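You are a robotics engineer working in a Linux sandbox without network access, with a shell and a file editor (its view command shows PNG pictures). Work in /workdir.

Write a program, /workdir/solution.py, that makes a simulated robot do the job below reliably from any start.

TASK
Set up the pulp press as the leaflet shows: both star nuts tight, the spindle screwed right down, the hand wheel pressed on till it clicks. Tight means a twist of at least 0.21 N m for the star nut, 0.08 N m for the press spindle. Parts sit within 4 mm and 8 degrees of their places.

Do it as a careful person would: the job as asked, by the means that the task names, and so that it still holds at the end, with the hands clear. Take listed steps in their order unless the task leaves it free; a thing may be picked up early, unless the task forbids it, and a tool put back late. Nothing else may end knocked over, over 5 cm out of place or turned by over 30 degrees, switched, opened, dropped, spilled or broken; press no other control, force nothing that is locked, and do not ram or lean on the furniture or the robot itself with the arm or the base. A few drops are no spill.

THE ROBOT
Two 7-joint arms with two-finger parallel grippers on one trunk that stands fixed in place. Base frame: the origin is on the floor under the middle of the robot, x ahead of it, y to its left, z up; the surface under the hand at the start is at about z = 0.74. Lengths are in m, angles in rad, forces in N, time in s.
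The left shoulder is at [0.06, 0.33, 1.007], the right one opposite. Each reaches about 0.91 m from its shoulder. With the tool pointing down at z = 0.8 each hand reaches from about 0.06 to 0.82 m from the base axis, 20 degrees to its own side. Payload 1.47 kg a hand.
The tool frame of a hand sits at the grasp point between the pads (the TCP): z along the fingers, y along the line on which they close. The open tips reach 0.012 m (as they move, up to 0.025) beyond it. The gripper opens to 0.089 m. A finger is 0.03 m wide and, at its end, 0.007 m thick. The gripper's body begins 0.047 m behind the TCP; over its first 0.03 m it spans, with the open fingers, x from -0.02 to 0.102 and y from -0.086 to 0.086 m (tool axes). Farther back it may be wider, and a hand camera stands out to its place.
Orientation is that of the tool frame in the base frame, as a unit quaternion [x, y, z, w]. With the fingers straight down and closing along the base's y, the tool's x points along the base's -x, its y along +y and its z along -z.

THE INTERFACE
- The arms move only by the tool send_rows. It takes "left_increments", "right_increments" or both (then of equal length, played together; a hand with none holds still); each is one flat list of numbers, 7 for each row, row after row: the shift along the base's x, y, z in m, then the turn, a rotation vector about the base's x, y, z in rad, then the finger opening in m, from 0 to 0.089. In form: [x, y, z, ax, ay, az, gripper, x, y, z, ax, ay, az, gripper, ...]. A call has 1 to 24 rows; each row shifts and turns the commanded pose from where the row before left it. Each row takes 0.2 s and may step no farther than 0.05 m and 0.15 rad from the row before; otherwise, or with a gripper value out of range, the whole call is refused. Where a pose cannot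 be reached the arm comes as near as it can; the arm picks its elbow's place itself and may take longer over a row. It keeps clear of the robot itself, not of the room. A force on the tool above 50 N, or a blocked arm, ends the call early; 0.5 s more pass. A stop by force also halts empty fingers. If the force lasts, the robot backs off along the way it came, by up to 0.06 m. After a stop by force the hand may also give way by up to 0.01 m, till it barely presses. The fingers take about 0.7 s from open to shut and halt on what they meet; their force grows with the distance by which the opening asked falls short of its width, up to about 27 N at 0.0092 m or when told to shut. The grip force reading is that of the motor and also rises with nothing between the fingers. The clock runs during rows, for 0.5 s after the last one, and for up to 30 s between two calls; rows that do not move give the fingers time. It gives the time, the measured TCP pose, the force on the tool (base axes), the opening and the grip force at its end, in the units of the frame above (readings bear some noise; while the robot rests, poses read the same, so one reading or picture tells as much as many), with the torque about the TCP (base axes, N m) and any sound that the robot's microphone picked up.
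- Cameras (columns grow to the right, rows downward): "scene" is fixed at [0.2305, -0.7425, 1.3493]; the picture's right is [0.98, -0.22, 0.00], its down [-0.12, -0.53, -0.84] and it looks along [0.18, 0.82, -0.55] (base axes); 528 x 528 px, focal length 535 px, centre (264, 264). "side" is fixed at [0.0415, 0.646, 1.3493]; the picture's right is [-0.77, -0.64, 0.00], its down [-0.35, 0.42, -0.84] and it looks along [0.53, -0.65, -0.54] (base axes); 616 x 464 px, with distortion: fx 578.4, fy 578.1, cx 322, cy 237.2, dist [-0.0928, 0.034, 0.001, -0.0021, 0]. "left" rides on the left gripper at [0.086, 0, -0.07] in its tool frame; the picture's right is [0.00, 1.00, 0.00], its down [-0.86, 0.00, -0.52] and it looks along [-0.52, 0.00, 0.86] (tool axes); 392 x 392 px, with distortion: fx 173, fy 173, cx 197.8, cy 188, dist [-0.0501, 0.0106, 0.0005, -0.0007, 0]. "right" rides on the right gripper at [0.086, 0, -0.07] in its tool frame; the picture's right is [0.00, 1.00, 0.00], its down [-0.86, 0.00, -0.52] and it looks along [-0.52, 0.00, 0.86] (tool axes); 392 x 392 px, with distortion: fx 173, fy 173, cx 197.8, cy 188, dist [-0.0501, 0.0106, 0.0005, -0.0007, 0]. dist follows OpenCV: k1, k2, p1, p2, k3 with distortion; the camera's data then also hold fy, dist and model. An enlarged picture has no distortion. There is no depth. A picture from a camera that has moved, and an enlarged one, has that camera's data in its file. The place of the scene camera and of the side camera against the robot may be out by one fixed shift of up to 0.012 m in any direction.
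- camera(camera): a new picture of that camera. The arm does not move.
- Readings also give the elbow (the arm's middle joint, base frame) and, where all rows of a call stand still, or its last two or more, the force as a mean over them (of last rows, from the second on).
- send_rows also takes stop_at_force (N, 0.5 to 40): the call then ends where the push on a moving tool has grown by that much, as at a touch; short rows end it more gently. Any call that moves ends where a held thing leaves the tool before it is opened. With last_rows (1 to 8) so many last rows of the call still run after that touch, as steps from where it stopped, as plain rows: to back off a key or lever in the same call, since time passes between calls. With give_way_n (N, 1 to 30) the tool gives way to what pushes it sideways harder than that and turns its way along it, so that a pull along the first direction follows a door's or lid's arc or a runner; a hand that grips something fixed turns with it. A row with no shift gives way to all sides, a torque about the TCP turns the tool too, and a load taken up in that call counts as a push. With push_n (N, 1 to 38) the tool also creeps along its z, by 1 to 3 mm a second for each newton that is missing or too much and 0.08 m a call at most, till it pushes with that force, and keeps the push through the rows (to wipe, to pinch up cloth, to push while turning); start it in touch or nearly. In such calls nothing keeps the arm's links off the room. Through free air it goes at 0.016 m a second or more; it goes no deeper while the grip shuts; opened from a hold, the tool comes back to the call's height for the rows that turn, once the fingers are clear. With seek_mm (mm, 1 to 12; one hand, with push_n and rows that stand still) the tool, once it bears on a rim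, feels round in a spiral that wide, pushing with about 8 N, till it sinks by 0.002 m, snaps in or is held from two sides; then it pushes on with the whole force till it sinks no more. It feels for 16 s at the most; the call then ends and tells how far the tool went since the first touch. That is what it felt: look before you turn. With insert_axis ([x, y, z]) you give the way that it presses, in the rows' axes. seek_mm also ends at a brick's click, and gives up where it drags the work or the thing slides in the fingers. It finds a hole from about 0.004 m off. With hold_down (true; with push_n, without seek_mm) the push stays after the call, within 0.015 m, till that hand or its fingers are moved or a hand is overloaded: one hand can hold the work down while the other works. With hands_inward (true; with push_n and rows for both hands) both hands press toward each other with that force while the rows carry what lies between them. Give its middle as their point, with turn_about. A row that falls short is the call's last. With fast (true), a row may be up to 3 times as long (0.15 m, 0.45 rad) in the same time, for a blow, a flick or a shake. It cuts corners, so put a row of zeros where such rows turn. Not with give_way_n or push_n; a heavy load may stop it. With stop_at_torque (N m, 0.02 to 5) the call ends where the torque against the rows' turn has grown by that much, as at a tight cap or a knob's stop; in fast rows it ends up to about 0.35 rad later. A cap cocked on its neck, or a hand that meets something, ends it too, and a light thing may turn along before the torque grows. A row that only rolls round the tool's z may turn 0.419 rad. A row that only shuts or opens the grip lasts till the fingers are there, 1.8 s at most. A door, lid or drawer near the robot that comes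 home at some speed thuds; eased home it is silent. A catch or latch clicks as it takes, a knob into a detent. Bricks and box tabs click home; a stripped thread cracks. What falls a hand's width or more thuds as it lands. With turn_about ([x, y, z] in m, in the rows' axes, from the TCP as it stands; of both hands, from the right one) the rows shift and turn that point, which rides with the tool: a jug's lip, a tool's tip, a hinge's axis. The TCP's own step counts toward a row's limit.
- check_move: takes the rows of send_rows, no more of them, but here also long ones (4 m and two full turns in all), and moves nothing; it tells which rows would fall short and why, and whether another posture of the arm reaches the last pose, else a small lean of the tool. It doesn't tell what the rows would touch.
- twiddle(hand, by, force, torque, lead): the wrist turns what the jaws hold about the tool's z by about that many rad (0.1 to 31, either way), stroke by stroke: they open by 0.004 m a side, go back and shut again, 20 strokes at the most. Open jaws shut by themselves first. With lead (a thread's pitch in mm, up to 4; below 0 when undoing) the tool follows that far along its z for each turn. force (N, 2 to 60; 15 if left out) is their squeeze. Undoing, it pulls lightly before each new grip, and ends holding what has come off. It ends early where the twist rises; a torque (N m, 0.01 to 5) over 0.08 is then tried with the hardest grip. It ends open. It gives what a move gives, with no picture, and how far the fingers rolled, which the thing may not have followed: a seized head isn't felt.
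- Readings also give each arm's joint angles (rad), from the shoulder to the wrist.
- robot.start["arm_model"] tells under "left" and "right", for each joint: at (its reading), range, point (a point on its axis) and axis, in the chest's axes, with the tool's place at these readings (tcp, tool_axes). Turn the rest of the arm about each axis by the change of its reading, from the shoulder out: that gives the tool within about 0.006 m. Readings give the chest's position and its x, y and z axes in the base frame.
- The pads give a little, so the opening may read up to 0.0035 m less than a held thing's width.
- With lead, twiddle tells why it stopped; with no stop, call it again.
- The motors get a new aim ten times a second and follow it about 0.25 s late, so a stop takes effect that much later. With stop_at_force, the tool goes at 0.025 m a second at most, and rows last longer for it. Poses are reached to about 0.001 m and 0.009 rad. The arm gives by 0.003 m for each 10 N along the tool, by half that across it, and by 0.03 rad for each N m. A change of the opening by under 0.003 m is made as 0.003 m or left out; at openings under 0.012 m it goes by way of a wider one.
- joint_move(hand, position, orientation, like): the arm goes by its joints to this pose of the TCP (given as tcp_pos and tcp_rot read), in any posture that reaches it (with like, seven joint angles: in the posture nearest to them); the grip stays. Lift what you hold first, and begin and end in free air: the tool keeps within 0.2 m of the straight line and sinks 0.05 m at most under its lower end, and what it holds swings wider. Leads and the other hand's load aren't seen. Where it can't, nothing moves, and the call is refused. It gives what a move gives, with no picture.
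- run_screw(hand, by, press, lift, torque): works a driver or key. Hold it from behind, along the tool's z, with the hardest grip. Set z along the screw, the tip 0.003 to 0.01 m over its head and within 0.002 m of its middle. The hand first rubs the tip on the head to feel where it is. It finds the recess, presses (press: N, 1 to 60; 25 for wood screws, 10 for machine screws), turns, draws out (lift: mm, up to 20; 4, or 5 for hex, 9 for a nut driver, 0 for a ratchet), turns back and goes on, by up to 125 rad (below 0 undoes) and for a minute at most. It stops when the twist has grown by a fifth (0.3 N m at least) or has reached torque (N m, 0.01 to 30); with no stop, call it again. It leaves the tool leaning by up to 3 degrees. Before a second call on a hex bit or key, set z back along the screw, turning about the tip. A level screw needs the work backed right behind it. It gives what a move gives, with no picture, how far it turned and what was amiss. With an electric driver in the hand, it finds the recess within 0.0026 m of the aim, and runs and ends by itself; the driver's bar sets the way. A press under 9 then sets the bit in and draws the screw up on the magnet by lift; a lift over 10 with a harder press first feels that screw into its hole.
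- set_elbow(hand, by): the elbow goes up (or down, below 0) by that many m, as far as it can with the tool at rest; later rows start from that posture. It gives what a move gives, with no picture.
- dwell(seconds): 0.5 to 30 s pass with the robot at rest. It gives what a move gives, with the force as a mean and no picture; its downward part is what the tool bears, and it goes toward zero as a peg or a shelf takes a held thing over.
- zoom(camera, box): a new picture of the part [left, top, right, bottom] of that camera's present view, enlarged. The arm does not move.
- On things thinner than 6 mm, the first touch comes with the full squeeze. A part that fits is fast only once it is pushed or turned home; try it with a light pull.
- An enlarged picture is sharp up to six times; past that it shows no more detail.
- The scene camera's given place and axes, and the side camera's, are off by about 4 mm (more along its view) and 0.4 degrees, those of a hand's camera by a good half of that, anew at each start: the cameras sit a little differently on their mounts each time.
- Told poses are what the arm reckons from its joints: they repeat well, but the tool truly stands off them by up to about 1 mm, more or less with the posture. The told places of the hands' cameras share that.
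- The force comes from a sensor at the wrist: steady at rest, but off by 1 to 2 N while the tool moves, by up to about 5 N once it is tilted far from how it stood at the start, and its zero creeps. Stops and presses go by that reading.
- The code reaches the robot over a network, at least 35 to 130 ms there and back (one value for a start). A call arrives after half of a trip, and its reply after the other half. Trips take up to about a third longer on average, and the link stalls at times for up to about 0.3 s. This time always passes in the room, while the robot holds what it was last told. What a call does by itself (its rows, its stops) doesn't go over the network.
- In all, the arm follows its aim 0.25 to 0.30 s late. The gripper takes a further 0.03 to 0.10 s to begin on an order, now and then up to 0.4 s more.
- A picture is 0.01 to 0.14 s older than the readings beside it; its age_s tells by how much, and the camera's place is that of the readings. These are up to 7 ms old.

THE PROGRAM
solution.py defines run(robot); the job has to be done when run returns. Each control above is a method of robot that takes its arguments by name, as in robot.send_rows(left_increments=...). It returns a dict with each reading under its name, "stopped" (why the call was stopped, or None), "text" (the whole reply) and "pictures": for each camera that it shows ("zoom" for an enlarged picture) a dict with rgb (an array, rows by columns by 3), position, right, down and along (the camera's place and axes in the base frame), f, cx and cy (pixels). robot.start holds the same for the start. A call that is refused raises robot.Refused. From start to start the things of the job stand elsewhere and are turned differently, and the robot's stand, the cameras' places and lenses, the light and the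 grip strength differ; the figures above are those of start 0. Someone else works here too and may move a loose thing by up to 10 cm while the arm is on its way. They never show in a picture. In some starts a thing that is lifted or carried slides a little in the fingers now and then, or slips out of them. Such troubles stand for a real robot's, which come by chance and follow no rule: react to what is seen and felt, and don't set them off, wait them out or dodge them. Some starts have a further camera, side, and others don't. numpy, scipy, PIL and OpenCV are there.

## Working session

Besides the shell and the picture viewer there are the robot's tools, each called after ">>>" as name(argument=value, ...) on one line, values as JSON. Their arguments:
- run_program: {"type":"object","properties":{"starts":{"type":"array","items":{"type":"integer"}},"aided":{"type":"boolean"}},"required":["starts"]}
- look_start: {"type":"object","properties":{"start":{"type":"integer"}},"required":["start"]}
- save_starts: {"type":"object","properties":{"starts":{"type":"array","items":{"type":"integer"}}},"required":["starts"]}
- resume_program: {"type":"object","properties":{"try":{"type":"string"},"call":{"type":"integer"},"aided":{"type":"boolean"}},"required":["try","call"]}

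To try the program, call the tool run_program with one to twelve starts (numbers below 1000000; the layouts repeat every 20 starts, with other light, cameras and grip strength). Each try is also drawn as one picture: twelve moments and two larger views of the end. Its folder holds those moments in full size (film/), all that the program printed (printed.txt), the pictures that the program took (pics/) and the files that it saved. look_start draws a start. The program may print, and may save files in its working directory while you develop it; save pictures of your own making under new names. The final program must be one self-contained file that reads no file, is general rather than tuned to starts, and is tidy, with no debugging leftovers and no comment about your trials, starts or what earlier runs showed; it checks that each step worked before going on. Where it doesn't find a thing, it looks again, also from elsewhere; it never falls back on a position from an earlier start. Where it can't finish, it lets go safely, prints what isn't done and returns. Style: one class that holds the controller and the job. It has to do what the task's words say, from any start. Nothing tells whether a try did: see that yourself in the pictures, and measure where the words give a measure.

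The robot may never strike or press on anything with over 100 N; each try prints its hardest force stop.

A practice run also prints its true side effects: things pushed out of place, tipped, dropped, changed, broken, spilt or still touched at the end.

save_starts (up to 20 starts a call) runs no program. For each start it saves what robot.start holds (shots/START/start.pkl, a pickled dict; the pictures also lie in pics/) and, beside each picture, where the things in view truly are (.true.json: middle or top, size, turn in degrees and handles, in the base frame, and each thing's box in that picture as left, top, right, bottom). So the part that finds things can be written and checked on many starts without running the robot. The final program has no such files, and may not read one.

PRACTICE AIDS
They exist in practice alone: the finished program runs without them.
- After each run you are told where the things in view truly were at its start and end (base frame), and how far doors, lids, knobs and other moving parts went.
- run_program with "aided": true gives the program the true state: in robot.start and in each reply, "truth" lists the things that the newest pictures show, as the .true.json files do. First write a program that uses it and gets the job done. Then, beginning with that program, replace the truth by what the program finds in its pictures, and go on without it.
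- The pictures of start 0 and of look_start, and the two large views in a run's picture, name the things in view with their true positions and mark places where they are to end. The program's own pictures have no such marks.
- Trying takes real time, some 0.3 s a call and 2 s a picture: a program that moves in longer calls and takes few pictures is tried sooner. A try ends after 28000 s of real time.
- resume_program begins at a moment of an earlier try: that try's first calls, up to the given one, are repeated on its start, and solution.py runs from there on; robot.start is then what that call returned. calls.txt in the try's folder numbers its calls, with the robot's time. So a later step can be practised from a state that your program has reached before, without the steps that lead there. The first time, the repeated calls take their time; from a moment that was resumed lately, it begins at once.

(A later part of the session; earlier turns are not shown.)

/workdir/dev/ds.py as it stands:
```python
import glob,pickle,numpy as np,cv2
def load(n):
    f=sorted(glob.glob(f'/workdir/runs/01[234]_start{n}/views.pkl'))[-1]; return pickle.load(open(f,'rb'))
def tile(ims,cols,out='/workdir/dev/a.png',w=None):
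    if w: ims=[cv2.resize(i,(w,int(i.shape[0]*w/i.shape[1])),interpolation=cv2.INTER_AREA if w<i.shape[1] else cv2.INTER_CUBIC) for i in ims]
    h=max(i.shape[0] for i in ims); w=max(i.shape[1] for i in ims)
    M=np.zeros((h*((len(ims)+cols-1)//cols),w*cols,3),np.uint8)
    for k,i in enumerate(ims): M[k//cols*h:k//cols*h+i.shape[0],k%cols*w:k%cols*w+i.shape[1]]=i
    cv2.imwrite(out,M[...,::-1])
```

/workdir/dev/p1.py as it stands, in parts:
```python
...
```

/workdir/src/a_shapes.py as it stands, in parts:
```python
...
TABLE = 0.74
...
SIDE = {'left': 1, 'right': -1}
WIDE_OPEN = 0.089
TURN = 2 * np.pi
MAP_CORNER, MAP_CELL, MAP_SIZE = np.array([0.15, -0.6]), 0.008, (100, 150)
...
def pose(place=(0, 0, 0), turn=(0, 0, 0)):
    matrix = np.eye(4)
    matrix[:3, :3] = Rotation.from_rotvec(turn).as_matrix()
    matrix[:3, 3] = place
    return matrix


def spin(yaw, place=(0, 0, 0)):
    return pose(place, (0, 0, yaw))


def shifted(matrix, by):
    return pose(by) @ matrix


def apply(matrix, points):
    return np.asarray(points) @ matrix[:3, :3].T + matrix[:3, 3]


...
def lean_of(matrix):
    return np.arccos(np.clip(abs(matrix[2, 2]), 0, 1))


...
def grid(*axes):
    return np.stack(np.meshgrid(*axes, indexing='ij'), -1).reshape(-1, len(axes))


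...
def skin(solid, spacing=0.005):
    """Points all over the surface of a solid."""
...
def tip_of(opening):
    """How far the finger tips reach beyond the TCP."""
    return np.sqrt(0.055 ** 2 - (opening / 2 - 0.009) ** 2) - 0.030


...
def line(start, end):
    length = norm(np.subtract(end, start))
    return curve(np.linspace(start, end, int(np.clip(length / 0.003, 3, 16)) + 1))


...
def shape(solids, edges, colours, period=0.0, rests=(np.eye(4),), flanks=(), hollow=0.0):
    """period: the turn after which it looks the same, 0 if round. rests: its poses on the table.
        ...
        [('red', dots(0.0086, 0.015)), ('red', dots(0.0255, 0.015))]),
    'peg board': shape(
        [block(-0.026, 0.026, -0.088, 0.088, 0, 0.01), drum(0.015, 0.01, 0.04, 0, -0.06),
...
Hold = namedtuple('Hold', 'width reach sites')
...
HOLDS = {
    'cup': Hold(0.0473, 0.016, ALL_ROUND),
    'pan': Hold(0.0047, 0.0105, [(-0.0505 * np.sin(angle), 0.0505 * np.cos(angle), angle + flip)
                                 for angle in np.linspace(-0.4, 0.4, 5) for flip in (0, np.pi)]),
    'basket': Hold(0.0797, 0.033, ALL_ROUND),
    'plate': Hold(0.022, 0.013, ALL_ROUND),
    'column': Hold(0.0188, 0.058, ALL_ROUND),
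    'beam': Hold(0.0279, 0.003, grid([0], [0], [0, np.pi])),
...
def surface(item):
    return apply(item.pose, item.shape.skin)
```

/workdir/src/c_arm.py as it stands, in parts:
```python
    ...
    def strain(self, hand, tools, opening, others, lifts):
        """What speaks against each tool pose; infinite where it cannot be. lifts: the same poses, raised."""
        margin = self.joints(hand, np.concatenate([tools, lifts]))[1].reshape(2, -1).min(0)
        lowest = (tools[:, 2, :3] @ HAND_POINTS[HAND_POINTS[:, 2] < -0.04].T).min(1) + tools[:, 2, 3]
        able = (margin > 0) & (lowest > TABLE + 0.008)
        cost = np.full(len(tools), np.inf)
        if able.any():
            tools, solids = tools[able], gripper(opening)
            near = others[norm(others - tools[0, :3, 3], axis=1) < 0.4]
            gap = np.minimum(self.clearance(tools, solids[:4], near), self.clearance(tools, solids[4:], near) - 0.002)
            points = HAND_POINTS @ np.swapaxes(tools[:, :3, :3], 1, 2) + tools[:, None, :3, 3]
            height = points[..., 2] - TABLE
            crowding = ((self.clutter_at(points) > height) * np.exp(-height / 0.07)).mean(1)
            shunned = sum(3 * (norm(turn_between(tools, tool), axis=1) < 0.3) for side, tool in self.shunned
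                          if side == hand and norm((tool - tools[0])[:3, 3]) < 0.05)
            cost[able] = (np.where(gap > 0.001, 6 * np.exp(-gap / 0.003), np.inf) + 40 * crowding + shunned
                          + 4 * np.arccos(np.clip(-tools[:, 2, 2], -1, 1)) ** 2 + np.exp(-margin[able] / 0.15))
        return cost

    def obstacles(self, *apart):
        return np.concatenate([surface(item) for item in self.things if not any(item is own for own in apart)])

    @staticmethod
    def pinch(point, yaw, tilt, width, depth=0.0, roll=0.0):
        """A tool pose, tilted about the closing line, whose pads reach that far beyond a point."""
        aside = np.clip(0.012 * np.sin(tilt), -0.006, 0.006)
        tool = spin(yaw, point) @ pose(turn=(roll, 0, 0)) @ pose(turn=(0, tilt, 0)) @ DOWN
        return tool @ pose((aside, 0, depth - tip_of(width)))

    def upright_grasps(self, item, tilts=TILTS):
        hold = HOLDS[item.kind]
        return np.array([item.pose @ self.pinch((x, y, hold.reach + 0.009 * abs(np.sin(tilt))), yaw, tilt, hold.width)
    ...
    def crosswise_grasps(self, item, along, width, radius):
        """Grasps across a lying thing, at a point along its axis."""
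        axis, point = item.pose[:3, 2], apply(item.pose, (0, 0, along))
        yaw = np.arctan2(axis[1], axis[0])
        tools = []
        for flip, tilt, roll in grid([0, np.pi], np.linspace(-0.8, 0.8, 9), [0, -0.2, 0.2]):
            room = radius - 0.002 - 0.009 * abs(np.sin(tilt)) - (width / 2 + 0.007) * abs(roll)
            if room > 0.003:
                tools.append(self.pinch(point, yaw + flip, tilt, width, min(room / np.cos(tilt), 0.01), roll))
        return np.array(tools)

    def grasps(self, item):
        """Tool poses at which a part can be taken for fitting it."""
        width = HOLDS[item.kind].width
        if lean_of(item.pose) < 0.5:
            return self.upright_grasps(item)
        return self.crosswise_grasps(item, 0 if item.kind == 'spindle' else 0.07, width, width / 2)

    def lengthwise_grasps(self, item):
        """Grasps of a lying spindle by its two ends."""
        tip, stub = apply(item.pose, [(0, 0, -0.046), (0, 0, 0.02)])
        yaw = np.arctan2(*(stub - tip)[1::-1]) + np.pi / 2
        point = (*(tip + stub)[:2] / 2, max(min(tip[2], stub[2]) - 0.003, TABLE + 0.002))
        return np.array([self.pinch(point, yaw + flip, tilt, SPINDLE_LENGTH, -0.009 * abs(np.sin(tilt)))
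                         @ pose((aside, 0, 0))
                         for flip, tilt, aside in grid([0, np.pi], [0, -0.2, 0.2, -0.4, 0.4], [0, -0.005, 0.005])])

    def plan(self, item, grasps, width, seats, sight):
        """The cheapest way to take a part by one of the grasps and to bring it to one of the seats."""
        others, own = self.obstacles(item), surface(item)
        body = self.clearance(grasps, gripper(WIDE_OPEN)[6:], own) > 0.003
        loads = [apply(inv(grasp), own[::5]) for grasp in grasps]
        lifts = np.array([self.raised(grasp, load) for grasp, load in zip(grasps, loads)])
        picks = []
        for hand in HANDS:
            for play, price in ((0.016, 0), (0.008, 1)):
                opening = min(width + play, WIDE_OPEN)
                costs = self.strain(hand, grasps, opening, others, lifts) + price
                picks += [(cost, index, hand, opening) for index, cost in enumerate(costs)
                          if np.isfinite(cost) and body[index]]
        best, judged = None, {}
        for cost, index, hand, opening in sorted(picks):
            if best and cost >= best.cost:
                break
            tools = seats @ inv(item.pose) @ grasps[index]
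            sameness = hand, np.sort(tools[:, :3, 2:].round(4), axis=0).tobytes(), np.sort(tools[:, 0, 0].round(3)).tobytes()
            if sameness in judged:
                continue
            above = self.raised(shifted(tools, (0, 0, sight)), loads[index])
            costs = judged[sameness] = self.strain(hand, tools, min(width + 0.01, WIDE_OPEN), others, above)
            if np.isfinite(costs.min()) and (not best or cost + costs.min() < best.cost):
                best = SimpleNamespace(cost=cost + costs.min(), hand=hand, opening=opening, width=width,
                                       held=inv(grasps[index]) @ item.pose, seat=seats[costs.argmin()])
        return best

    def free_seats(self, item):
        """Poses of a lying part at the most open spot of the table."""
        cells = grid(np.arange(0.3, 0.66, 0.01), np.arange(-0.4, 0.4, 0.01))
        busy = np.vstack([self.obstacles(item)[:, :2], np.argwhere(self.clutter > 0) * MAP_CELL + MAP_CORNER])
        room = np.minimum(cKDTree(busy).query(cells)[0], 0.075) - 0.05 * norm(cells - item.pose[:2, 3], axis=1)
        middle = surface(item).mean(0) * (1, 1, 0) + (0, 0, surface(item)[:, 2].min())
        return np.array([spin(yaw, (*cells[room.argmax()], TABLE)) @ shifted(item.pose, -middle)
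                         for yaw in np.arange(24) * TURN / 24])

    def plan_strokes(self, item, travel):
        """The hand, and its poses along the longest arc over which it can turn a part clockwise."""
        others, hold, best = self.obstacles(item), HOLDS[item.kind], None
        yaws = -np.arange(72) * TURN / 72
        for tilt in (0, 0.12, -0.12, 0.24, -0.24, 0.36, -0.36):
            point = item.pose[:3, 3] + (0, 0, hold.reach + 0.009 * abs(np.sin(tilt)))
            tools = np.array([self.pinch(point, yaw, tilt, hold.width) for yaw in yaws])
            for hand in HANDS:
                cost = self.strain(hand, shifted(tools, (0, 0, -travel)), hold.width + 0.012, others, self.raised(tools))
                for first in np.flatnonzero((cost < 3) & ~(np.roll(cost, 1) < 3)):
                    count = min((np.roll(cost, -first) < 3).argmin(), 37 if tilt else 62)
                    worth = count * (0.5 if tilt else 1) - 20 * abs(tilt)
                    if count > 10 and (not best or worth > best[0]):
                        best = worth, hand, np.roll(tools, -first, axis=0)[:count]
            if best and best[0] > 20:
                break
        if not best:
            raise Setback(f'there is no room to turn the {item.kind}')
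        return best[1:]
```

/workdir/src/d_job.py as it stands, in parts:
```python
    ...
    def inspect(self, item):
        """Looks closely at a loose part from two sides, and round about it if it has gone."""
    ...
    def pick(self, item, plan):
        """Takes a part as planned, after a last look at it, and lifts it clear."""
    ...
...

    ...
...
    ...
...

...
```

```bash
        grasp = item.pose @ inv(plan.held)
        self.travel(hand, shifted(grasp, (0, 0, max(0.06, 0.88 - grasp[2, 3]))), plan.opening)
        view = self.look(hand, surface(item))
        if lean_of(item.pose) > 0.5:
            seen = self.fit(item, [view], (0.001, 0.001, 0.0005, 0.02, 0.02, 0.03), screens=self.screens(item))
            found, item.pose = seen.quality > 0.4, seen.pose
        else:
            found = self.recheck(item, [view], 0.008)
        if not found or norm((item.pose - believed)[:3, 3]) > 0.008:
            raise Setback(f'the {item.kind} has moved')
        if not item.shape.period and lean_of(item.pose) < 0.5 or item.kind == 'nut':
            item.pose = shifted(believed, (item.pose - believed)[:3, 3])
        elif item.kind == 'beam' and abs(wrapped(yaw_of(item.pose) - yaw_of(believed))) > 2:
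            item.pose = item.pose @ spin(np.pi)
        grasp = item.pose @ inv(plan.held)
        self.shunned.append((hand, grasp))
        self.move(hand, shifted(grasp, (0, 0, 0.05)))
        self.move(hand, grasp, 0.005, exact=True, stop_at_force=10)
        plan.held = inv(self.tool(hand)) @ item.pose
        plan.held[1, 3] = (inv(grasp) @ item.pose)[1, 3]
        self.grip(hand, 0)
        self.check_hold(plan)
        self.load = SimpleNamespace(item=item, plan=plan, home=item.pose)
        self.move(hand, shifted(self.tool(hand), (0, 0, 0.04)), 0.01)
        self.check_hold(plan)
        self.shunned.pop()

    def bring(self, item, plan, place):
        self.carry(plan.hand, place @ inv(plan.held), apply(plan.held, item.shape.skin))
        self.check_hold(plan)

    def see_load(self, item, plan):
        """Measures how the part sits in the fingers, where it may have slid or swung."""
        tool = self.tool(plan.hand)
        guess = thing(item.kind, tool @ plan.held)
        views = [self.look(plan.hand, surface(guess))]
        seen = self.fit(guess, views, (0.001, 0.0005, 0.001, 0.01, 0.02, 0.01), tool, 0.002)
        for slide in (0.003, 0.006, 0.009, 0.012):
            slid = thing(item.kind, shifted(guess.pose, (0, 0, -slide)))
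            other = self.fit(slid, views, (0.001, 0.0005, 0.002, 0.01, 0.1, 0.01), tool, 0.002)
            if other.quality > seen.quality + 0.1:
                seen = other
        if seen.quality > 0.4:
            plan.held = inv(tool) @ seen.pose

    def see_seat(self, item, plan, step):
        """Measures where the part has to go, with the camera that also sees the part."""
        host = self.host(step)
        seat = self.seat_on(host, step)
        points = apply(host.pose, host.shape.edges[:, 0])
        if item.kind != 'beam':
            points = points[norm((points - seat[:3, 3])[:, :2], axis=1) < (0.1 if item.kind == 'pan' else 0.06)]
        screens = self.screens(item, host) + [(self.tool(plan.hand) @ plan.held, item.shape.solids)]
        if step.host == 'rods':
            screens = screens[1:]
        seen = self.fit(host, [self.look(plan.hand, points, 0.015)], (0.0015, 0.0015, 0, 0, 0, 0.01), screens=screens)
        if seen.quality < 0.35:
            raise Setback(f'the {step.host} is not where it was')
        return self.seat_on(seen, step) @ inv(seat) @ plan.seat

    def lower(self, plan, seat, entry, seek=False):
        """Lowers the load till it bears on something; tells whether it is then down on its seat."""
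        hand, goal = plan.hand, seat @ inv(plan.held)
        self.move(hand, shifted(goal, (0, 0, entry + 0.006)), 0.015, exact=True)
        self.glide(hand, shifted(goal, (0, 0, -0.004)), 0.003, stop_at_force=7)
        self.check_hold(plan)
        if seek and self.tool(hand)[2, 3] - goal[2, 3] > 0.0035:
            self.send(hand, [[0] * 7] * 2, push_n=8, seek_mm=4, insert_axis=[0, 0, -1])
            depth = goal[2, 3] - 0.004 - self.tool(hand)[2, 3]
            self.glide(hand, shifted(self.tool(hand), (0, 0, depth)), 0.003, stop_at_force=7)
            self.check_hold(plan)
        return self.tool(hand)[2, 3] - goal[2, 3] < 0.0035

    def release(self, item, plan):
        hand = plan.hand
        item.pose = self.tool(hand) @ plan.held
        self.grip(hand, plan.width + 0.01)
        self.load = None
        self.move(hand, shifted(self.tool(hand), (0, 0, 0.04)), 0.015)

    def set_down(self, item, plan, place):
        self.bring(item, plan, shifted(place, (0, 0, 0.05)))
        self.lower(plan, place, 0.03)
        self.release(item, plan)

    def recover(self):
        """Gets back to empty hands in free air; what is still held goes back where it came from."""
        try:
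            if self.load:
                self.check_hold(self.load.plan)
                self.set_down(self.load.item, self.load.plan, self.load.home)
        except Setback:
            if self.load:
                hand = self.load.plan.hand
                self.glide(hand, shifted(self.tool(hand), (0, 0, -0.3)), 0.004, stop_at_force=7)
                self.grip(hand, self.width(hand) + 0.01)
        self.load = None
        for hand in set(HANDS) - self.parked:
            if self.opening[hand] == 0:
                self.grip(hand, self.width(hand) + 0.01)
            self.rise(hand)

    # ------------------------------------------------------------ the steps

    def shunt(self, item):
        """Lays a part that cannot be taken for fitting where it is on an open spot."""
        seats = self.free_seats(item)
        plans = [self.plan(item, self.grasps(item), HOLDS[item.kind].width, seats, 0.05)]
        if item.kind == 'spindle' and lean_of(item.pose) > 0.5:
            plans.append(self.plan(item, self.lengthwise_grasps(item), SPINDLE_LENGTH, seats, 0.05))
        if not any(plans):
            raise Setback(f'the {item.kind} cannot be taken where it is')
        plan = min(filter(None, plans), key=lambda other: other.cost)
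        self.pick(item, plan)
        self.set_down(item, plan, plan.seat)
        self.inspect(item)

    def plan_step(self, item, step):
        period = item.shape.period if item.kind in ('pan', 'beam') else TURN / 24
        seat = self.seat_on(self.host(step), step)
        seats = np.array([seat @ spin(yaw) for yaw in np.arange(0, TURN - 0.01, period)])
        return self.plan(item, self.grasps(item), HOLDS[item.kind].width, seats, step.sight)

    def fit_part(self, item, step):
        """Takes a part, puts it on its seat and makes sure that it sits there."""
        plan = self.plan_step(item, step)
        if not plan:
            self.shunt(item)
            plan = self.plan_step(item, step)
        if not plan:
            raise Setback(f'the {item.kind} cannot be brought to its place')
        self.pick(item, plan)
        self.shunned.append((plan.hand, plan.seat @ inv(plan.held)))
        self.bring(item, plan, shifted(plan.seat, (0, 0, step.sight)))
        for attempt in range(3):
            self.see_load(item, plan)
            seat = self.see_seat(item, plan, step)
            if self.lower(plan, seat, step.entry, seek=attempt > 0):
                break
            self.move(plan.hand, shifted(seat, (0, 0, step.sight)) @ inv(plan.held), 0.01, exact=True)
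        else:
            raise Setback(f'the {item.kind} does not go down')
        self.shunned.pop()
        self.release(item, plan)
        self.check_seat(item, plan.hand, seat)

    def check_seat(self, item, hand, seat):
        self.move(hand, self.tool(hand))
        views = [self.look(hand, apply(seat, item.shape.skin))]
        turns = np.arange(3) * TURN / 18 if item.kind == 'nut' else [0]
        seen = max((self.fit(thing(item.kind, seat @ spin(turn)), views, (0.002, 0.002, 0.001, 0.03, 0.03, 0.2),
                             screens=self.screens(item)) for turn in turns), key=lambda other: other.quality)
        if seen.quality < 0.4 or norm((seen.pose - seat)[:3, 3]) > 0.0035 or lean_of(seen.pose) > 0.1:
            raise Setback(f'the {item.kind} does not sit as it should')
        item.pose, item.placed = spin(yaw_of(seen.pose), (*seen.pose[:2, 3], seat[2, 3])), True

    def stroke(self, hand, arc, sink, pace, torque):
        """Grips, turns along the arc while sinking, and lets go; gives the angle turned and whether
        the twist rose by that torque."""
        path = [shifted(tool, (0, 0, -share * sink)) for tool, share in zip(arc, np.linspace(0, 1, len(arc)))]
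        self.grip(hand, 0)
        stopped = self.send(hand, self.arc_rows(hand, path, pace), stop_at_torque=torque)
        return (yaw_of(arc[0]) - yaw_of(self.tool(hand)) + 0.2) % TURN - 0.2, bool(stopped)

    def arc_rows(self, hand, path, pace):
        """Rows along poses that lie round one upright axis, each of at most that angle."""
        upright = lean_of(path[0]) < 0.03
        every = int((min(pace, 0.4) if upright else min(pace, 0.14)) / (TURN / 72)) or 1
        path = list(path[:-1:every]) + [path[-1]]
        return self.rows_through(hand, path, turn=min(pace, 0.41) if upright else min(pace, 0.14))

    def screw(self, item):
        """Turns a nut or the spindle down, stroke by stroke, till it is tight."""
        thread, width = THREADS[item.kind], HOLDS[item.kind].width
        hand, arc = self.plan_strokes(item, thread.travel)
        top = item.pose
        self.travel(hand, shifted(arc[0], (0, 0, 0.045)), width + 0.012)
        seen = self.fit(item, [self.look(hand, surface(item))], (0.001, 0.001, 0, 0, 0, 0.1), screens=self.screens(item))
        arc = shifted(arc, (seen.pose - top)[:3, 3] * (seen.quality > 0.5))
        turned, firm = 0.0, 0
        while firm < thread.proofs:
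            if turned > 3 * TURN + 1.5 * thread.travel / thread.lead:
                raise Setback(f'the {item.kind} does not get tight')
            depth = min(turned * thread.lead, thread.travel)
            start = shifted(arc, (0, 0, -depth))
            self.move(hand, start[0], 0.005, exact=True)
            sink = min((len(arc) - 1) * TURN / 72 * thread.lead, thread.travel - depth)
            angle, stopped = self.stroke(hand, start, sink, 0.41 if turned < thread.free else 0.07, thread.touch)
            if abs(self.width(hand) - width) > 0.0035:
                raise Setback(f'the {item.kind} is not between the fingers')
            turned += angle
            self.swing_back(hand, start, width)
            while stopped and firm < thread.proofs:
                self.move(hand, shifted(arc[0], (0, 0, -min(turned * thread.lead, thread.travel))), 0.005, exact=True)
                stopped = self.tighten(hand, item, arc)
                firm = firm + 1 if stopped else 0
                self.swing_back(hand, start, width)
        item.pose = shifted(top, (0, 0, -thread.travel))
        self.move(hand, shifted(self.tool(hand), (0, 0, 0.05)), 0.015)

    def swing_back(self, hand, arc, width):
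        self.grip(hand, width + 0.012)
        here = self.tool(hand)
        index = np.abs(wrapped(yaw_of(arc) - yaw_of(here))).argmin()
        if index:
            self.send(hand, self.arc_rows(hand, arc[index::-1], 0.41))

    def tighten(self, hand, item, arc):
        """Turns on by small steps with the full grip; tells whether the twist asked for was felt."""
        thread, axis = THREADS[item.kind], item.pose[:3, 3]
        rest = self.twist(hand, axis)
        self.grip(hand, 0)
        twists = []
        for _ in range(int(min(thread.sweep, (len(arc) - 1) * TURN / 72) / thread.nudge)):
            here = self.tool(hand)
            self.glide(hand, spin(-thread.nudge, axis) @ shifted(here, -axis))
            twists.append(self.twist(hand, axis) - rest)
            if min(twists[-2:]) > thread.most and len(twists) > 1:
                break
        return max(twists) > thread.tight and np.mean(twists[-5:]) > thread.tight / 3

    def twist(self, hand, axis):
        """The torque on the tool about the upright through a point."""
        lever = self.tool(hand)[:3, 3] - axis
        return (self.now[hand + '_wrist_torque'] + np.cross(lever, self.now[hand + '_force']))[2]

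    def press_home(self, item):
        """Presses on the wheel's hub with the shut fingers till it clicks."""
        hub = apply(item.pose, (0, 0, 0.015))
        tools = np.array([self.pinch(hub, yaw, tilt, 0) for tilt in (0, 0.12, -0.12, 0.24, -0.24)
                          for yaw in np.arange(24) * TURN / 24])
        costs = np.array([self.strain(hand, tools, 0, self.obstacles(item), self.raised(tools)) for hand in HANDS])
        if not np.isfinite(costs.min()):
            raise Setback('the hand wheel is out of reach')
        hand, tool = HANDS[costs.min(1).argmin()], tools[costs.min(0).argmin()]
        self.travel(hand, shifted(tool, (0, 0, 0.03)), 0)
        self.grip(hand, 0)
        self.move(hand, shifted(tool, (0, 0, 0.005)), 0.01, exact=True)
        self.send(hand, [[0] * 7] * 15, push_n=38)
        self.move(hand, shifted(tool, (0, 0, 0.04)), 0.015)
        if not self.clicked:
            raise Setback('the hand wheel did not click')

    def place(self, step):
        """Does one step of the leaflet, with fresh tries after a setback."""
        item = None
        for attempt in range(7):
            try:
                if not (item and item.placed):
                    loose = [other for other in self.things if other.kind == step.kind and not other.placed]
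                    item = loose[0] if loose else self.search_table(step.kind, 0.02 * (attempt % 3 - 1))
                    if attempt or item.kind == 'spindle':
                        self.inspect(item)
                    self.fit_part(item, step)
                if step.kind in THREADS:
                    self.screw(item)
                if step.kind == 'wheel' and not self.clicked:
                    self.press_home(item)
                return True
            except Setback as setback:
                print(f'{step.kind}: {setback}')
                self.recover()
        return False

    def prepare(self):
        for hand in HANDS:
            self.rise(hand)
        for shift in (0, 0.03, -0.03):
            try:
                self.take_stock(shift)
                return True
            except Setback as setback:
                print(setback)
        return False

    def work(self):
        left = list(STEPS)
        try:
            if self.prepare():
                while left and self.place(left[0]):
                    left.pop(0)
            for hand in HANDS:
                self.park(hand)
        except Setback as setback:
            print(setback)
        print('Not done: ' + ', '.join(step.kind for step in left) if left else 'The press is set up.')
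E
python - <<'E'
p='/workdir/src/a_shapes.py'; s=open(p).read()
s=s.replace('''# ---------------------------------------------------------------- what the things look like''','''HAND_POINTS = np.concatenate([skin(solid, 0.02) for solid in gripper(0.04)])


# ---------------------------------------------------------------- what the things look like''')
s=s.replace("ALL_ROUND = grid","TILTS = 0, 0.15, -0.15, 0.3, -0.3, 0.45, -0.45, 0.6, -0.6\nALL_ROUND = grid")
s=s.replace("CUP_SEAT = -0.0857\n","CUP_SEAT = -0.0857\nSPINDLE_LENGTH = 0.066\n")
s=s.replace('''# The things to find''','''# A thread: how far the part goes down, and how far for each rad; the angle that it surely runs
# free; the twist that ends a stroke, the one that means tight and the one not to pass; the small
# steps and the whole angle of a tightening stroke, and how many of these have to be felt tight.
Thread = namedtuple('Thread', 'travel lead free touch tight most nudge sweep proofs')
THREADS = {
    'nut': Thread(0.007, 0.00125 / TURN, np.inf, 0.15, 0.23, 0.45, 0.07, 0.7, 3),
    'spindle': Thread(0.010, 0.0017 / TURN, 22, 0.06, 0.11, 0.12, 0.03, 0.5, 1),
}

# The things to find''')
open(p,'w').write(s)
p='/workdir/src/b_vision.py'; s=open(p).read()
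s=s.replace("free, values = np.flatnonzero(spread), np.zeros(12)","free, values = np.flatnonzero(spread), np.concatenate([np.zeros(6), self.camera_error[hand] * calibrate])")
s=s.replace('''        seen = self.fit(guess, views, slack, screens=self.screens(apart))
''','''        screens = self.screens(apart)
        views = [view for view in views if self.shows(view, surface(guess)[::10], screens) > 0.6] or views
        seen = self.fit(guess, views, slack, screens=screens)
''')
s=s.replace('''    def confirm(self''','''    def shows(self, view, points, screens):
        """The share of the points that lie open in a picture."""
        clear = self.coarse_pixels(view, points)[2]
        if clear.any():
            for where, solids in screens:
                clear &= ~hidden(apply(inv(where), points), apply(inv(where), self.eye(view)[:3, 3]), solids)
        return clear.mean()

    def confirm(self''')
s=s.replace('''                    return True
        return False
''','''                    return True
        return any(ghost.kind == guess.kind and norm((ghost.pose - guess.pose)[:2, 3]) < 0.01 for ghost in self.ghosts)
''')
open(p,'w').write(s)
p='/workdir/src/c_arm.py'; s=open(p).read()
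s=s.replace('''            self.now = reply
''','''            self.now = reply
        self.clicked |= re.search('heard:.*(snap|click)', reply['text']) is not None
''')
open(p,'w').write(s)
p='/workdir/src/b0_head.py'; s=open(p).read()
s=s.replace("        self.load = None\n","        self.load = None\n        self.clicked = False\n")
open(p,'w').write(s)
p='/workdir/src/a_shapes.py'; s=open(p).read()
s=s.replace("from collections import","import re\nfrom collections import")
open(p,'w').write(s)
p='/workdir/src/d_job.py'; s=open(p).read()
s=s.replace('''        item = None
        for attempt''','''        item, self.clicked = None, False
        for attempt''')
open(p,'w').write(s)
E
cat > src/z_tail.py <<'E'


def run(robot):
    PressJob(robot).work()
E
cat > dev/build.sh <<'E'
#!/bin/bash
cd /workdir
cat src/a_shapes.py src/b0_head.py src/b_vision.py src/c_arm.py src/d_job.py > dev/core.py
if [ "$1" = final ]; then cat dev/core.py src/z_tail.py > solution.py; else cat dev/core.py dev/tail.py > solution.py; fi
python -m py_compile solution.py
E
chmod +x dev/build.sh; dev/build.sh final; grep -h -i "heard" runs/009_start0/printed.txt | head -3
cat > dev/p1.py <<'E'
import sys,time,pickle; sys.path.insert(0,'/workdir/dev')
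from core import *
np.set_printoptions(precision=3,suppress=True,linewidth=190)
W={**pickle.load(open('/workdir/dev/worlds0.pkl','rb')),**pickle.load(open('/workdir/dev/worlds1.pkl','rb'))}
class R: pass
def world(n):
    r=R(); r.start=pickle.load(open(f'/workdir/shots/{n}/start.pkl','rb')); j=PressJob(r)
    j.things=sorted([thing(k,p) for k,p in W[n]['things']],key=lambda t:t.kind!='stand'); j.clutter=W[n]['clutter']; return j
deg=lambda T:int(np.degrees(np.arccos(np.clip(-T[2,2],-1,1)))+.5)
if __name__=='__main__':
  for n in map(int,sys.argv[1].split(',')):
    j=world(n); out=[]; t0=time.time()
    for st in STEPS:
        it=[t for t in j.things if t.kind==st.kind and not t.placed][0]
        p=j.plan_step(it,st); s=st.kind[:3]
        if not p or st.kind=='spindle' and lean_of(it.pose)>.5:
            seats=j.free_seats(it); q=[j.plan(it,j.grasps(it),HOLDS[it.kind].width,seats,.05), st.kind=='spindle' and j.plan(it,j.lengthwise_grasps(it),.066,seats,.05)]
            s+=' shunt('+','.join('%.1f'%x.cost if x else '-' for x in q)+')'
        if p: s+=f" {p.hand[0]}{deg(it.pose@inv(p.held))}/{deg(p.seat@inv(p.held))} {p.cost:.1f}"
        else: s+=' NONE'
        it.pose=j.seat_on(j.host(st),st); it.placed=True
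        if st.kind in THREADS:
            try: h,arc=j.plan_strokes(it,THREADS[st.kind].travel); s+=f" [{h[0]}{deg(arc[0])} {len(arc)*5}]"
            except Setback: s+=' [NONE]'
            it.pose=shifted(it.pose,(0,0,-THREADS[st.kind].travel))
        out.append(s)
    print(n,' | '.join(out),'t%.0f'%(time.time()-t0),flush=True)
E
cd dev; export OMP_NUM_THREADS=1 OPENBLAS_NUM_THREADS=1; (python p1.py 0,1,2,3,4,5,6,7,8,9 > o1.txt 2>&1 &) ; python p1.py 10,11,12,13,14,15,16,17,18,19 > o2.txt 2>&1; sleep 10; cat o1.txt o2.txt
```

```text
press 24 t 742.8 [0.5131, 0.022, 0.936] F [1.1, 2.7, 0.4] T [-0.02, 0.04, -0.02] w 0.0567 q [0.47, 0.37, 0.23, 1.66, -0.09, 1.11, -0.86] STOP ['heard: snap']
0 cup l0/0 0.2 | pan l0/0 0.7 | bas l0/0 0.1 | pla r0/0 0.5 | col r17/17 1.3 | col r17/17 1.3 | bea l0/0 0.3 | nut l0/0 0.2 [l0 310] | nut l0/0 0.1 [l0 310] | spi shunt(3.1,0.5) r25/67 10.8 [l0 310] | whe r0/0 0.0 t18
1 cup r0/0 0.2 | pan l0/0 0.6 | bas l0/0 0.3 | pla r0/0 0.6 | col r17/17 1.3 | col r17/17 1.3 | bea r0/0 0.0 | nut l0/0 0.1 [l0 310] | nut l0/0 0.1 [l0 310] | spi shunt(-,3.8) NONE [l0 310] | whe r0/0 0.0 t20
2 cup r9/9 0.5 | pan l0/0 0.2 | bas l0/0 0.2 | pla r0/0 0.6 | col r17/17 1.3 | col r17/17 1.3 | bea r0/0 0.2 | nut l0/0 0.1 [l0 310] | nut l0/0 0.1 [l0 310] | spi l0/0 0.1 [l0 310] | whe l0/0 0.1 t13
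3 cup r0/0 0.1 | pan l0/0 0.2 | bas l0/0 0.2 | pla r0/0 0.6 | col l17/17 1.3 | col l17/17 1.3 | bea l0/0 0.9 | nut l0/0 0.1 [l0 310] | nut l0/0 0.1 [l0 310] | spi l0/0 0.1 [l0 310] | whe r0/0 0.1 t14
4 cup r9/9 0.5 | pan l0/0 0.2 | bas l0/0 0.1 | pla r0/0 0.5 | col r17/17 1.3 | col r17/17 1.3 | bea l0/0 0.2 | nut l0/0 0.1 [l0 310] | nut l0/0 0.1 [l0 310] | spi r0/0 0.1 [l0 310] | whe l0/0 0.1 t13
5 cup r0/0 0.2 | pan l9/9 0.6 | bas l0/0 0.1 | pla r0/0 0.5 | col r17/17 1.3 | col r17/17 1.3 | bea r9/9 2.2 | nut l0/0 0.1 [l0 310] | nut r9/9 0.4 [l0 310] | spi shunt(-,-) NONE [l0 310] | whe r0/0 0.0 t14
6 cup l9/9 0.4 | pan shunt(0.1,-) NONE | bas l17/17 4.2 | pla r9/9 1.0 | col r17/17 1.3 | col r26/26 2.4 | bea l17/17 1.6 | nut r0/0 0.1 [l0 310] | nut l26/26 1.9 [l21 65] | spi shunt(-,0.9) NONE [r21 135] | whe r17/17 1.0 t12
7 cup l0/0 0.4 | pan l0/0 1.1 | bas l0/0 0.1 | pla r0/0 0.6 | col r17/17 1.3 | col l17/17 1.3 | bea l0/0 0.3 | nut l0/0 0.1 [l0 310] | nut l0/0 0.1 [l0 310] | spi shunt(-,2.0) NONE [l0 310] | whe l0/0 0.0 t12
8 cup r0/0 0.2 | pan l9/9 0.6 | bas l0/0 0.2 | pla r0/0 0.7 | col r17/17 1.3 | col r17/17 1.3 | bea l0/0 0.1 | nut l0/0 0.1 [l0 310] | nut r9/9 0.6 [l0 310] | spi shunt(3.7,-) NONE [l0 310] | whe l0/0 0.0 t13
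9 cup l0/0 0.5 | pan l9/9 0.6 | bas l0/0 0.1 | pla r0/0 0.5 | col r17/17 1.3 | col r17/17 1.3 | bea l0/0 0.8 | nut r0/0 0.1 [l0 310] | nut l0/0 0.2 [l0 310] | spi r0/0 0.1 [l0 310] | whe r0/0 0.0 t14
10 cup l0/0 0.1 | pan l9/9 5.3 | bas r0/0 0.1 | pla r0/0 0.6 | col l17/17 1.3 | col r17/17 1.3 | bea l0/0 0.4 | nut l0/0 0.1 [l0 310] | nut l0/0 0.1 [l0 310] | spi shunt(0.2,-) r34/44 4.1 [l0 310] | whe r0/0 0.0 t13
11 cup r9/9 1.1 | pan l0/0 0.3 | bas r0/0 0.1 | pla r0/0 0.6 | col r17/17 1.3 | col r17/17 1.3 | bea l0/0 0.1 | nut l0/0 0.1 [l0 310] | nut l9/9 0.7 [l0 310] | spi shunt(-,-) NONE [l0 310] | whe r0/0 0.5 t16
12 cup r0/0 0.5 | pan l0/0 0.1 | bas r0/0 0.1 | pla r0/0 0.6 | col r17/17 1.3 | col r17/17 1.3 | bea l0/0 0.3 | nut l0/0 0.1 [l0 310] | nut l0/0 0.2 [l0 310] | spi shunt(4.2,0.0) l25/59 8.0 [l0 310] | whe l0/0 0.3 t16
13 cup r0/0 0.2 | pan r0/0 0.3 | bas r0/0 0.2 | pla r0/0 0.7 | col r17/17 1.3 | col r17/17 1.3 | bea l0/0 0.8 | nut l0/0 0.1 [l0 310] | nut l9/9 0.3 [l0 310] | spi shunt(-,3.1) NONE [l0 310] | whe r0/0 1.2 t19
14 cup r17/17 1.5 | pan l0/0 1.0 | bas l0/0 0.1 | pla r0/0 0.6 | col r17/17 1.3 | col l17/17 1.3 | bea r0/0 0.2 | nut l0/0 0.1 [l0 310] | nut l9/9 0.4 [l0 310] | spi shunt(-,0.7) NONE [l0 310] | whe l0/0 0.0 t13
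15 cup r0/0 0.2 | pan l9/9 1.9 | bas l0/0 0.1 | pla l0/0 0.8 | col r17/17 1.3 | col r17/17 1.3 | bea r0/0 0.2 | nut l0/0 0.1 [l0 310] | nut l9/9 0.4 [l0 310] | spi shunt(-,5.1) NONE [l0 310] | whe l0/0 0.0 t15
16 cup r0/0 0.4 | pan l0/0 0.1 | bas r0/0 0.3 | pla r0/0 0.6 | col r17/17 1.3 | col r17/17 1.3 | bea l0/0 0.0 | nut l0/0 0.1 [l0 310] | nut l0/0 0.1 [l0 310] | spi shunt(-,0.6) NONE [l0 310] | whe l0/0 0.2 t13
17 cup r17/17 1.6 | pan l0/0 0.3 | bas l0/0 0.3 | pla r0/0 0.6 | col l17/17 1.3 | col r17/17 1.3 | bea r0/0 1.4 | nut l0/0 0.1 [l0 310] | nut l9/9 0.4 [l0 310] | spi shunt(-,-) NONE [l0 310] | whe l0/0 0.1 t12
18 cup r17/17 1.9 | pan l9/9 1.8 | bas l0/0 0.3 | pla r0/0 0.6 | col r17/17 1.3 | col l17/17 1.3 | bea r0/0 0.0 | nut l0/0 0.1 [l0 310] | nut l0/0 0.1 [l0 310] | spi shunt(3.1,4.1) r11/78 10.8 [l0 310] | whe l0/0 0.1 t20
19 cup r17/17 2.0 | pan l0/0 0.1 | bas l0/0 0.7 | pla r0/0 0.7 | col r17/17 1.3 | col l17/17 1.3 | bea r0/0 0.4 | nut l0/0 0.2 [l0 310] | nut l0/0 0.1 [l0 310] | spi shunt(0.3,-) r25/55 5.0 [l0 310] | whe r0/0 0.0 t14
```

```bash
cd /workdir/dev; cat > p2.py <<'E'
from p1 import *
from ds import tile
ims=[]
for n in map(int,sys.argv[1].split(',')):
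    j=world(n); sp=[t for t in j.things if t.kind=='spindle'][0]; c=sp.pose[:2,3]
    im=np.full((450,450,3),255,np.uint8)
    P=np.concatenate([apply(t.pose,np.concatenate([skin(s,.001) for s in t.shape.solids])) for t in j.things if t.kind in('stand','spindle','peg board','wheel','bottle')])
    P=P[np.argsort(P[:,2])]; col=cv2.applyColorMap(np.uint8(np.clip((P[:,2]-TABLE)/.06,0,1)*255)[:,None],cv2.COLORMAP_TURBO)[:,0,::-1]
    for p,k in zip(P,col):
        u=225-(p[1]-c[1])*2500,225-(p[0]-c[0])*2500
        if max(abs(u[0]),abs(u[1]))<1000: cv2.circle(im,(int(u[0]),int(u[1])),3,[int(x) for x in k],-1)
    cv2.putText(im,f'{n} {c.round(2)} bar=20mm',(5,20),0,.6,(0,0,0),2); cv2.line(im,(10,440),(60,440),(0,0,0),3); ims.append(im)
tile(ims,4)
E
python p2.py 1,5,6,7,8,11,13,14,15,16,17,18
```

```text
(no output)
```

View /workdir/dev/a.png

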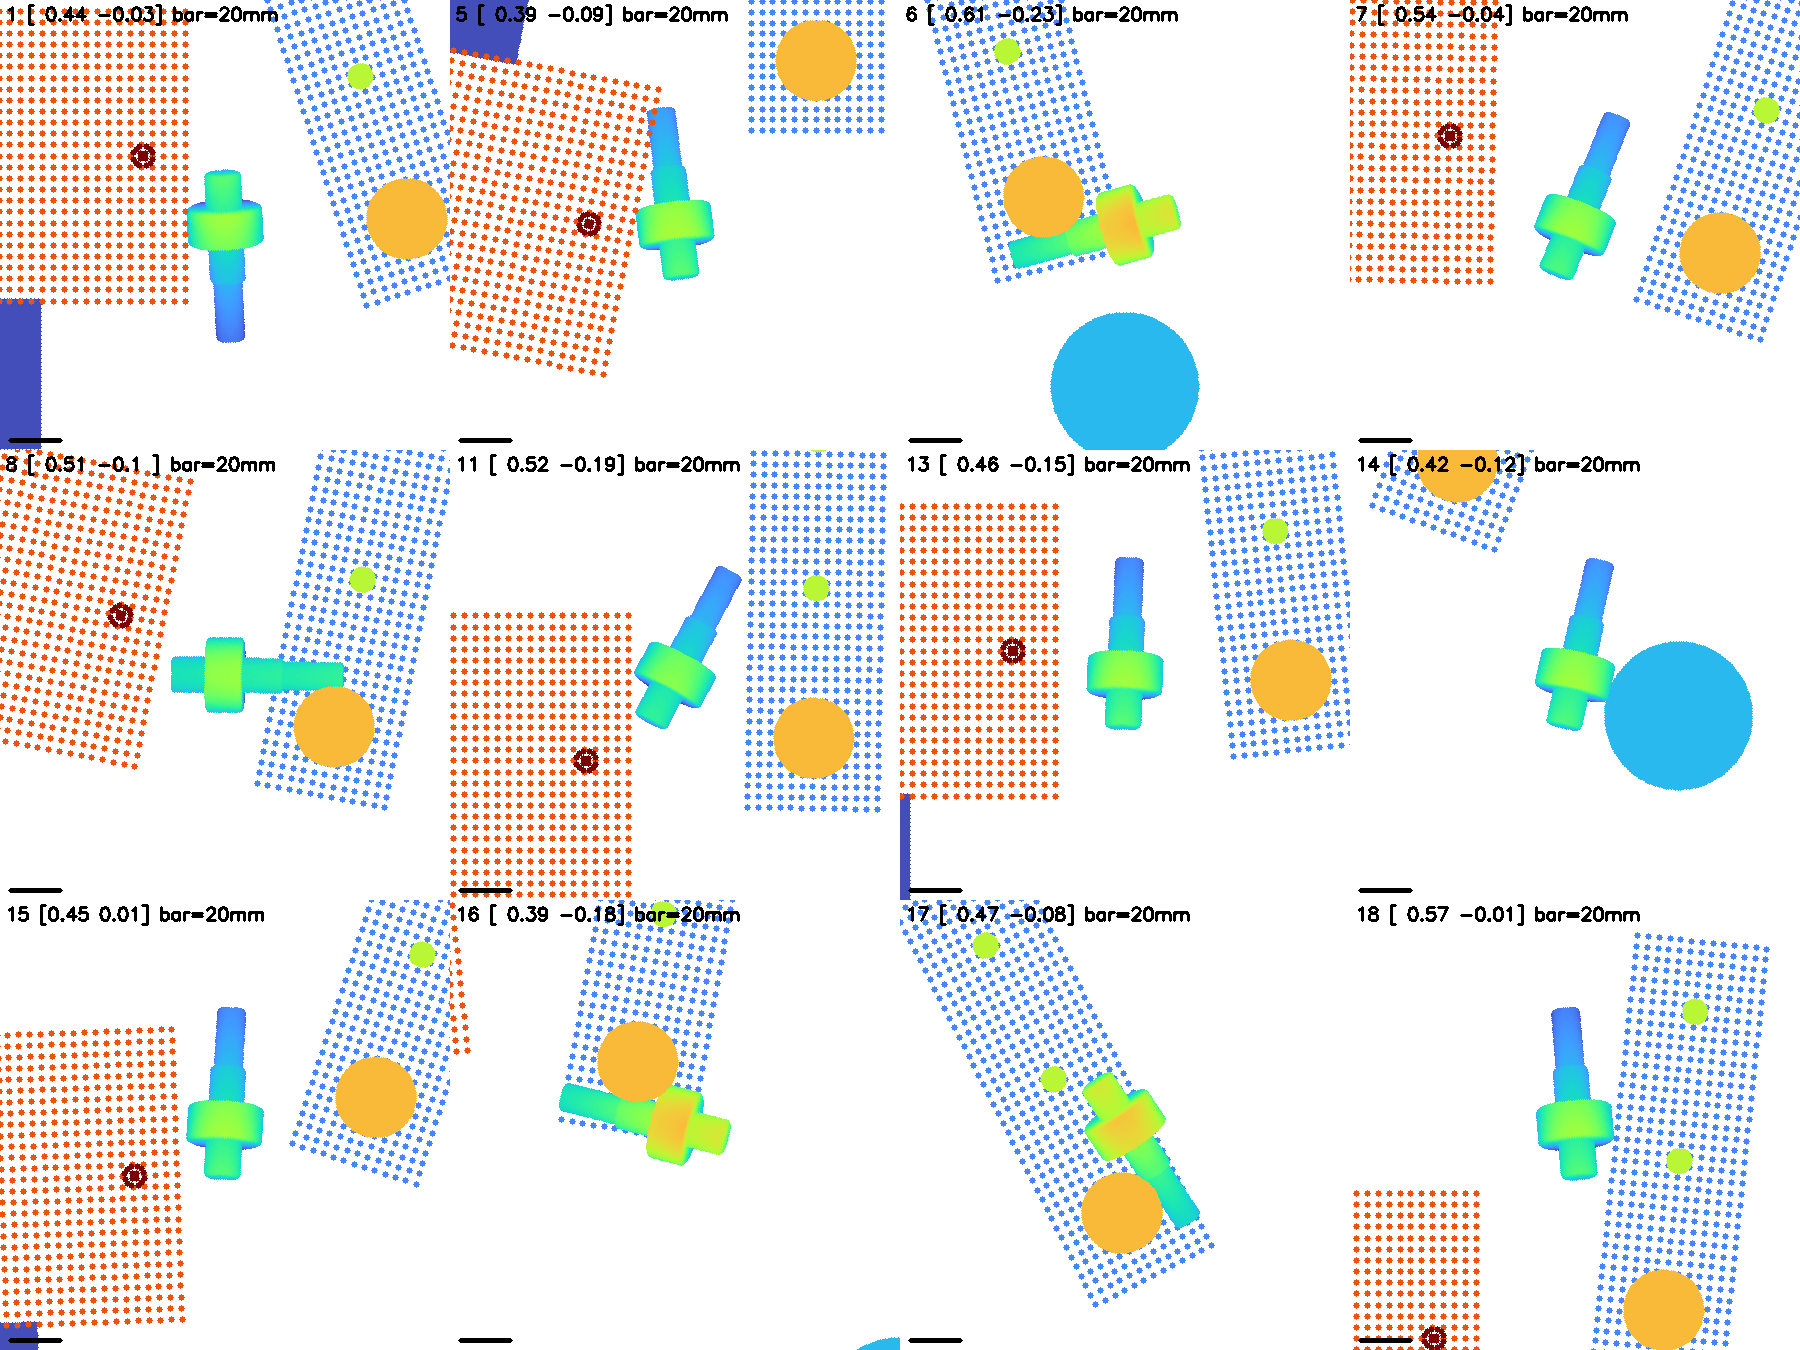

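```bash
cd /workdir; python - <<'E'
p='/workdir/src/c_arm.py'; s=open(p).read()
a=s.index("    def lengthwise_grasps"); b=s.index("    def plan(self")
s=s[:a]+'''    @staticmethod
    def face_grasps(item):
        """Grasps of a lying spindle by the two faces of its collar, which need no room beside it."""
        back = 0.0072 + tip_of(COLLAR)
        tools = np.array([item.pose @ spin(angle) @ pose((aside, -back, 0), (-np.pi / 2, 0, 0)) @ spin(flip)
                          for angle, aside, flip in grid(np.arange(36) * TURN / 36, np.linspace(-0.008, 0.008, 5), [0, np.pi])])
        return tools[tools[:, 2, 2] < -0.75]

'''+s[b:]
a=s.index("    def free_seats"); b=s.index("    def plan_strokes")
s=s[:a]+'''    def free_seats(self, item):
        """Poses of a part at an open spot of the table that both hands reach."""
        cells = grid(np.arange(0.3, 0.66, 0.01), np.arange(-0.3, 0.3, 0.01))
        busy = np.vstack([self.obstacles(item)[:, :2], np.argwhere(self.clutter > 0) * MAP_CELL + MAP_CORNER])
        reach = np.max([norm(cells - arm.points[0, :2], axis=1) for arm in self.arm.values()], axis=0)
        room = np.minimum(cKDTree(busy).query(cells)[0], 0.09) - 0.1 * np.maximum(reach, 0.6)
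        points = surface(item)
        middle = (*(points.min(0) + points.max(0))[:2] / 2, points[:, 2].min())
        return np.array([spin(yaw, (*cells[room.argmax()], TABLE)) @ shifted(item.pose, np.negative(middle))
                         for yaw in np.arange(12) * TURN / 12])

'''+s[b:]
s=s.replace('''            cost[able] = (np.where''','''            astray = np.maximum(-SIDE[hand] * tools[:, 1, 3] - 0.05, 0)
            cost[able] = (np.where''').replace("+ 40 * crowding + shunned","+ 40 * crowding + shunned + 8 * astray")
s=s.replace('''    def plan(self, item, grasps, width, seats, sight):
        """The cheapest way to take a part by one of the grasps and to bring it to one of the seats."""''','''    def plan(self, item, grasps, width, seats, sight, prices=0):
        """The cheapest way to take a part by one of the grasps and to bring it to one of the seats."""''')
s=s.replace("costs = judged[sameness] = self.strain(hand, tools, min(width + 0.01, WIDE_OPEN), others, above)","judged.add(sameness)\n            costs = self.strain(hand, tools, min(width + 0.01, WIDE_OPEN), others, above) + prices").replace("best, judged = None, {}","best, judged = None, set()")
s=s.replace('''        for flip, tilt, roll in grid([0, np.pi], np.linspace(-0.8, 0.8, 9), [0, -0.2, 0.2]):''','''        for flip, tilt, roll in grid([0, np.pi], np.linspace(-0.8, 0.8, 9), [0]):''')
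open(p,'w').write(s)
p='/workdir/src/a_shapes.py'; s=open(p).read()
s=s.replace("SPINDLE_LENGTH = 0.066","COLLAR = 0.012").replace("Hold(0.0188, 0.058,","Hold(0.0188, 0.066,")
open(p,'w').write(s)
p='/workdir/src/d_job.py'; s=open(p).read()
a=s.index("    def shunt("); b=s.index("    def plan_step")
s=s[:a]+'''    def plan_shunt(self, item, step):
        """A way to lay a part on an open spot, turned so that it can be taken from there for fitting."""
        seats, home, prices = self.free_seats(item), item.pose, []
        for item.pose in seats:
            onward = self.plan_step(item, step)
            prices.append(onward.cost if onward else np.inf)
        item.pose = home
        plans = [self.plan(item, self.grasps(item), HOLDS[item.kind].width, seats, 0.05, prices)]
        if item.kind == 'spindle' and lean_of(item.pose) > 0.5:
            plans.append(self.plan(item, self.face_grasps(item), COLLAR, seats, 0.05, prices))
        return min(filter(None, plans), key=lambda plan: plan.cost, default=None)

'''+s[b:]
s=s.replace('''        if not plan:
            self.shunt(item)
            plan = self.plan_step(item, step)
''','''        if not plan or plan.cost > 7:
            detour = self.plan_shunt(item, step)
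            if detour and (not plan or detour.cost + 1 < plan.cost):
                self.pick(item, detour)
                self.set_down(item, detour, detour.seat)
                self.inspect(item)
                plan = self.plan_step(item, step)
''')
open(p,'w').write(s)
p='/workdir/dev/p1.py'; s=open(p).read()
a=s.index("        if not p or st"); b=s.index("        if p: s+=")
s=s[:a]+'''        if not p or p.cost>7:
            q=j.plan_shunt(it,st); s+=' direct %.1f'%p.cost if p else ''
            s+=f" SHUNT(w{q.width*1000:.0f} {q.hand[0]}{deg(it.pose@inv(q.held))} {q.cost:.1f} {q.seat[:2,3]})" if q else ' NOSHUNT'
            if q: it.pose=q.seat; p=j.plan_step(it,st)
'''+s[b:]
s=s.replace("        out.append(s)","        if not p or p.cost>1.5 or 'NONE' in s: out.append(s)")
open(p,'w').write(s)
E
dev/build.sh final; cd dev; export OMP_NUM_THREADS=1 OPENBLAS_NUM_THREADS=1; python p1.py 0,1,2,3,4,5,6,7,8,9 > o1.txt 2>&1 & python p1.py 10,11,12,13,14,15,16,17,18,19 > o2.txt 2>&1; wait; cat o1.txt o2.txt
```

```text
0 spi SHUNT(w12 r0 5.7 [ 0.376 -0.121]) r46/44 5.5 [l0 310] t26
1 spi SHUNT(w12 r24 6.4 [0.311 0.186]) l34/43 3.9 [l0 310] t23
2 cup l17/17 1.9 t11
3  t12
4  t11
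5 bea r9/9 2.2 | spi SHUNT(w12 r31 9.2 [ 0.314 -0.221]) r34/46 5.4 [l0 310] t20
6 bas l17/17 4.2 | col r26/26 2.7 | bea l17/17 1.6 | nut r26/26 2.1 [l21 65] | spi SHUNT(w12 r24 8.4 [ 0.48  -0.003]) l34/44 4.0 [r21 135] t33
7 spi SHUNT(w12 r23 5.6 [ 0.379 -0.078]) r34/45 4.3 [l0 310] t21
8 spi NOSHUNT NONE [l0 310] t19
9  t13
10 pan l9/9 5.3 | spi r34/44 4.2 [l0 310] t11
11 spi SHUNT(w12 r22 9.4 [ 0.319 -0.178]) r34/47 4.4 [l0 310] t23
12 cup l17/17 1.7 | spi SHUNT(w12 r8 5.4 [0.299 0.118]) l34/48 4.5 [l0 310] t24
13 spi SHUNT(w12 r23 6.2 [0.33  0.087]) l34/44 4.2 [l0 310] t23
14 cup l9/9 1.6 | spi SHUNT(w12 r10 4.8 [ 0.331 -0.064]) l34/46 4.3 [l0 310] t21
15 pan l9/9 1.9 | spi SHUNT(w12 l23 7.2 [0.3   0.257]) l23/56 5.3 [l0 310] t21
16 cup l17/17 1.6 | spi SHUNT(w12 r23 9.6 [ 0.3   -0.132]) r34/44 4.5 [l0 310] t21
17 cup l9/9 2.6 | pla l17/17 1.8 | bea l9/9 1.5 | spi SHUNT(w12 l23 9.0 [0.312 0.281]) l34/43 4.0 [l0 310] t17
18 cup l17/17 2.1 | pan l9/9 1.8 | spi SHUNT(w12 l12 4.5 [ 0.326 -0.009]) l34/44 4.1 [l0 310] t28
19 cup l17/17 3.0 | pla l17/17 1.8 | spi r23/55 5.3 [l0 310] t11
```

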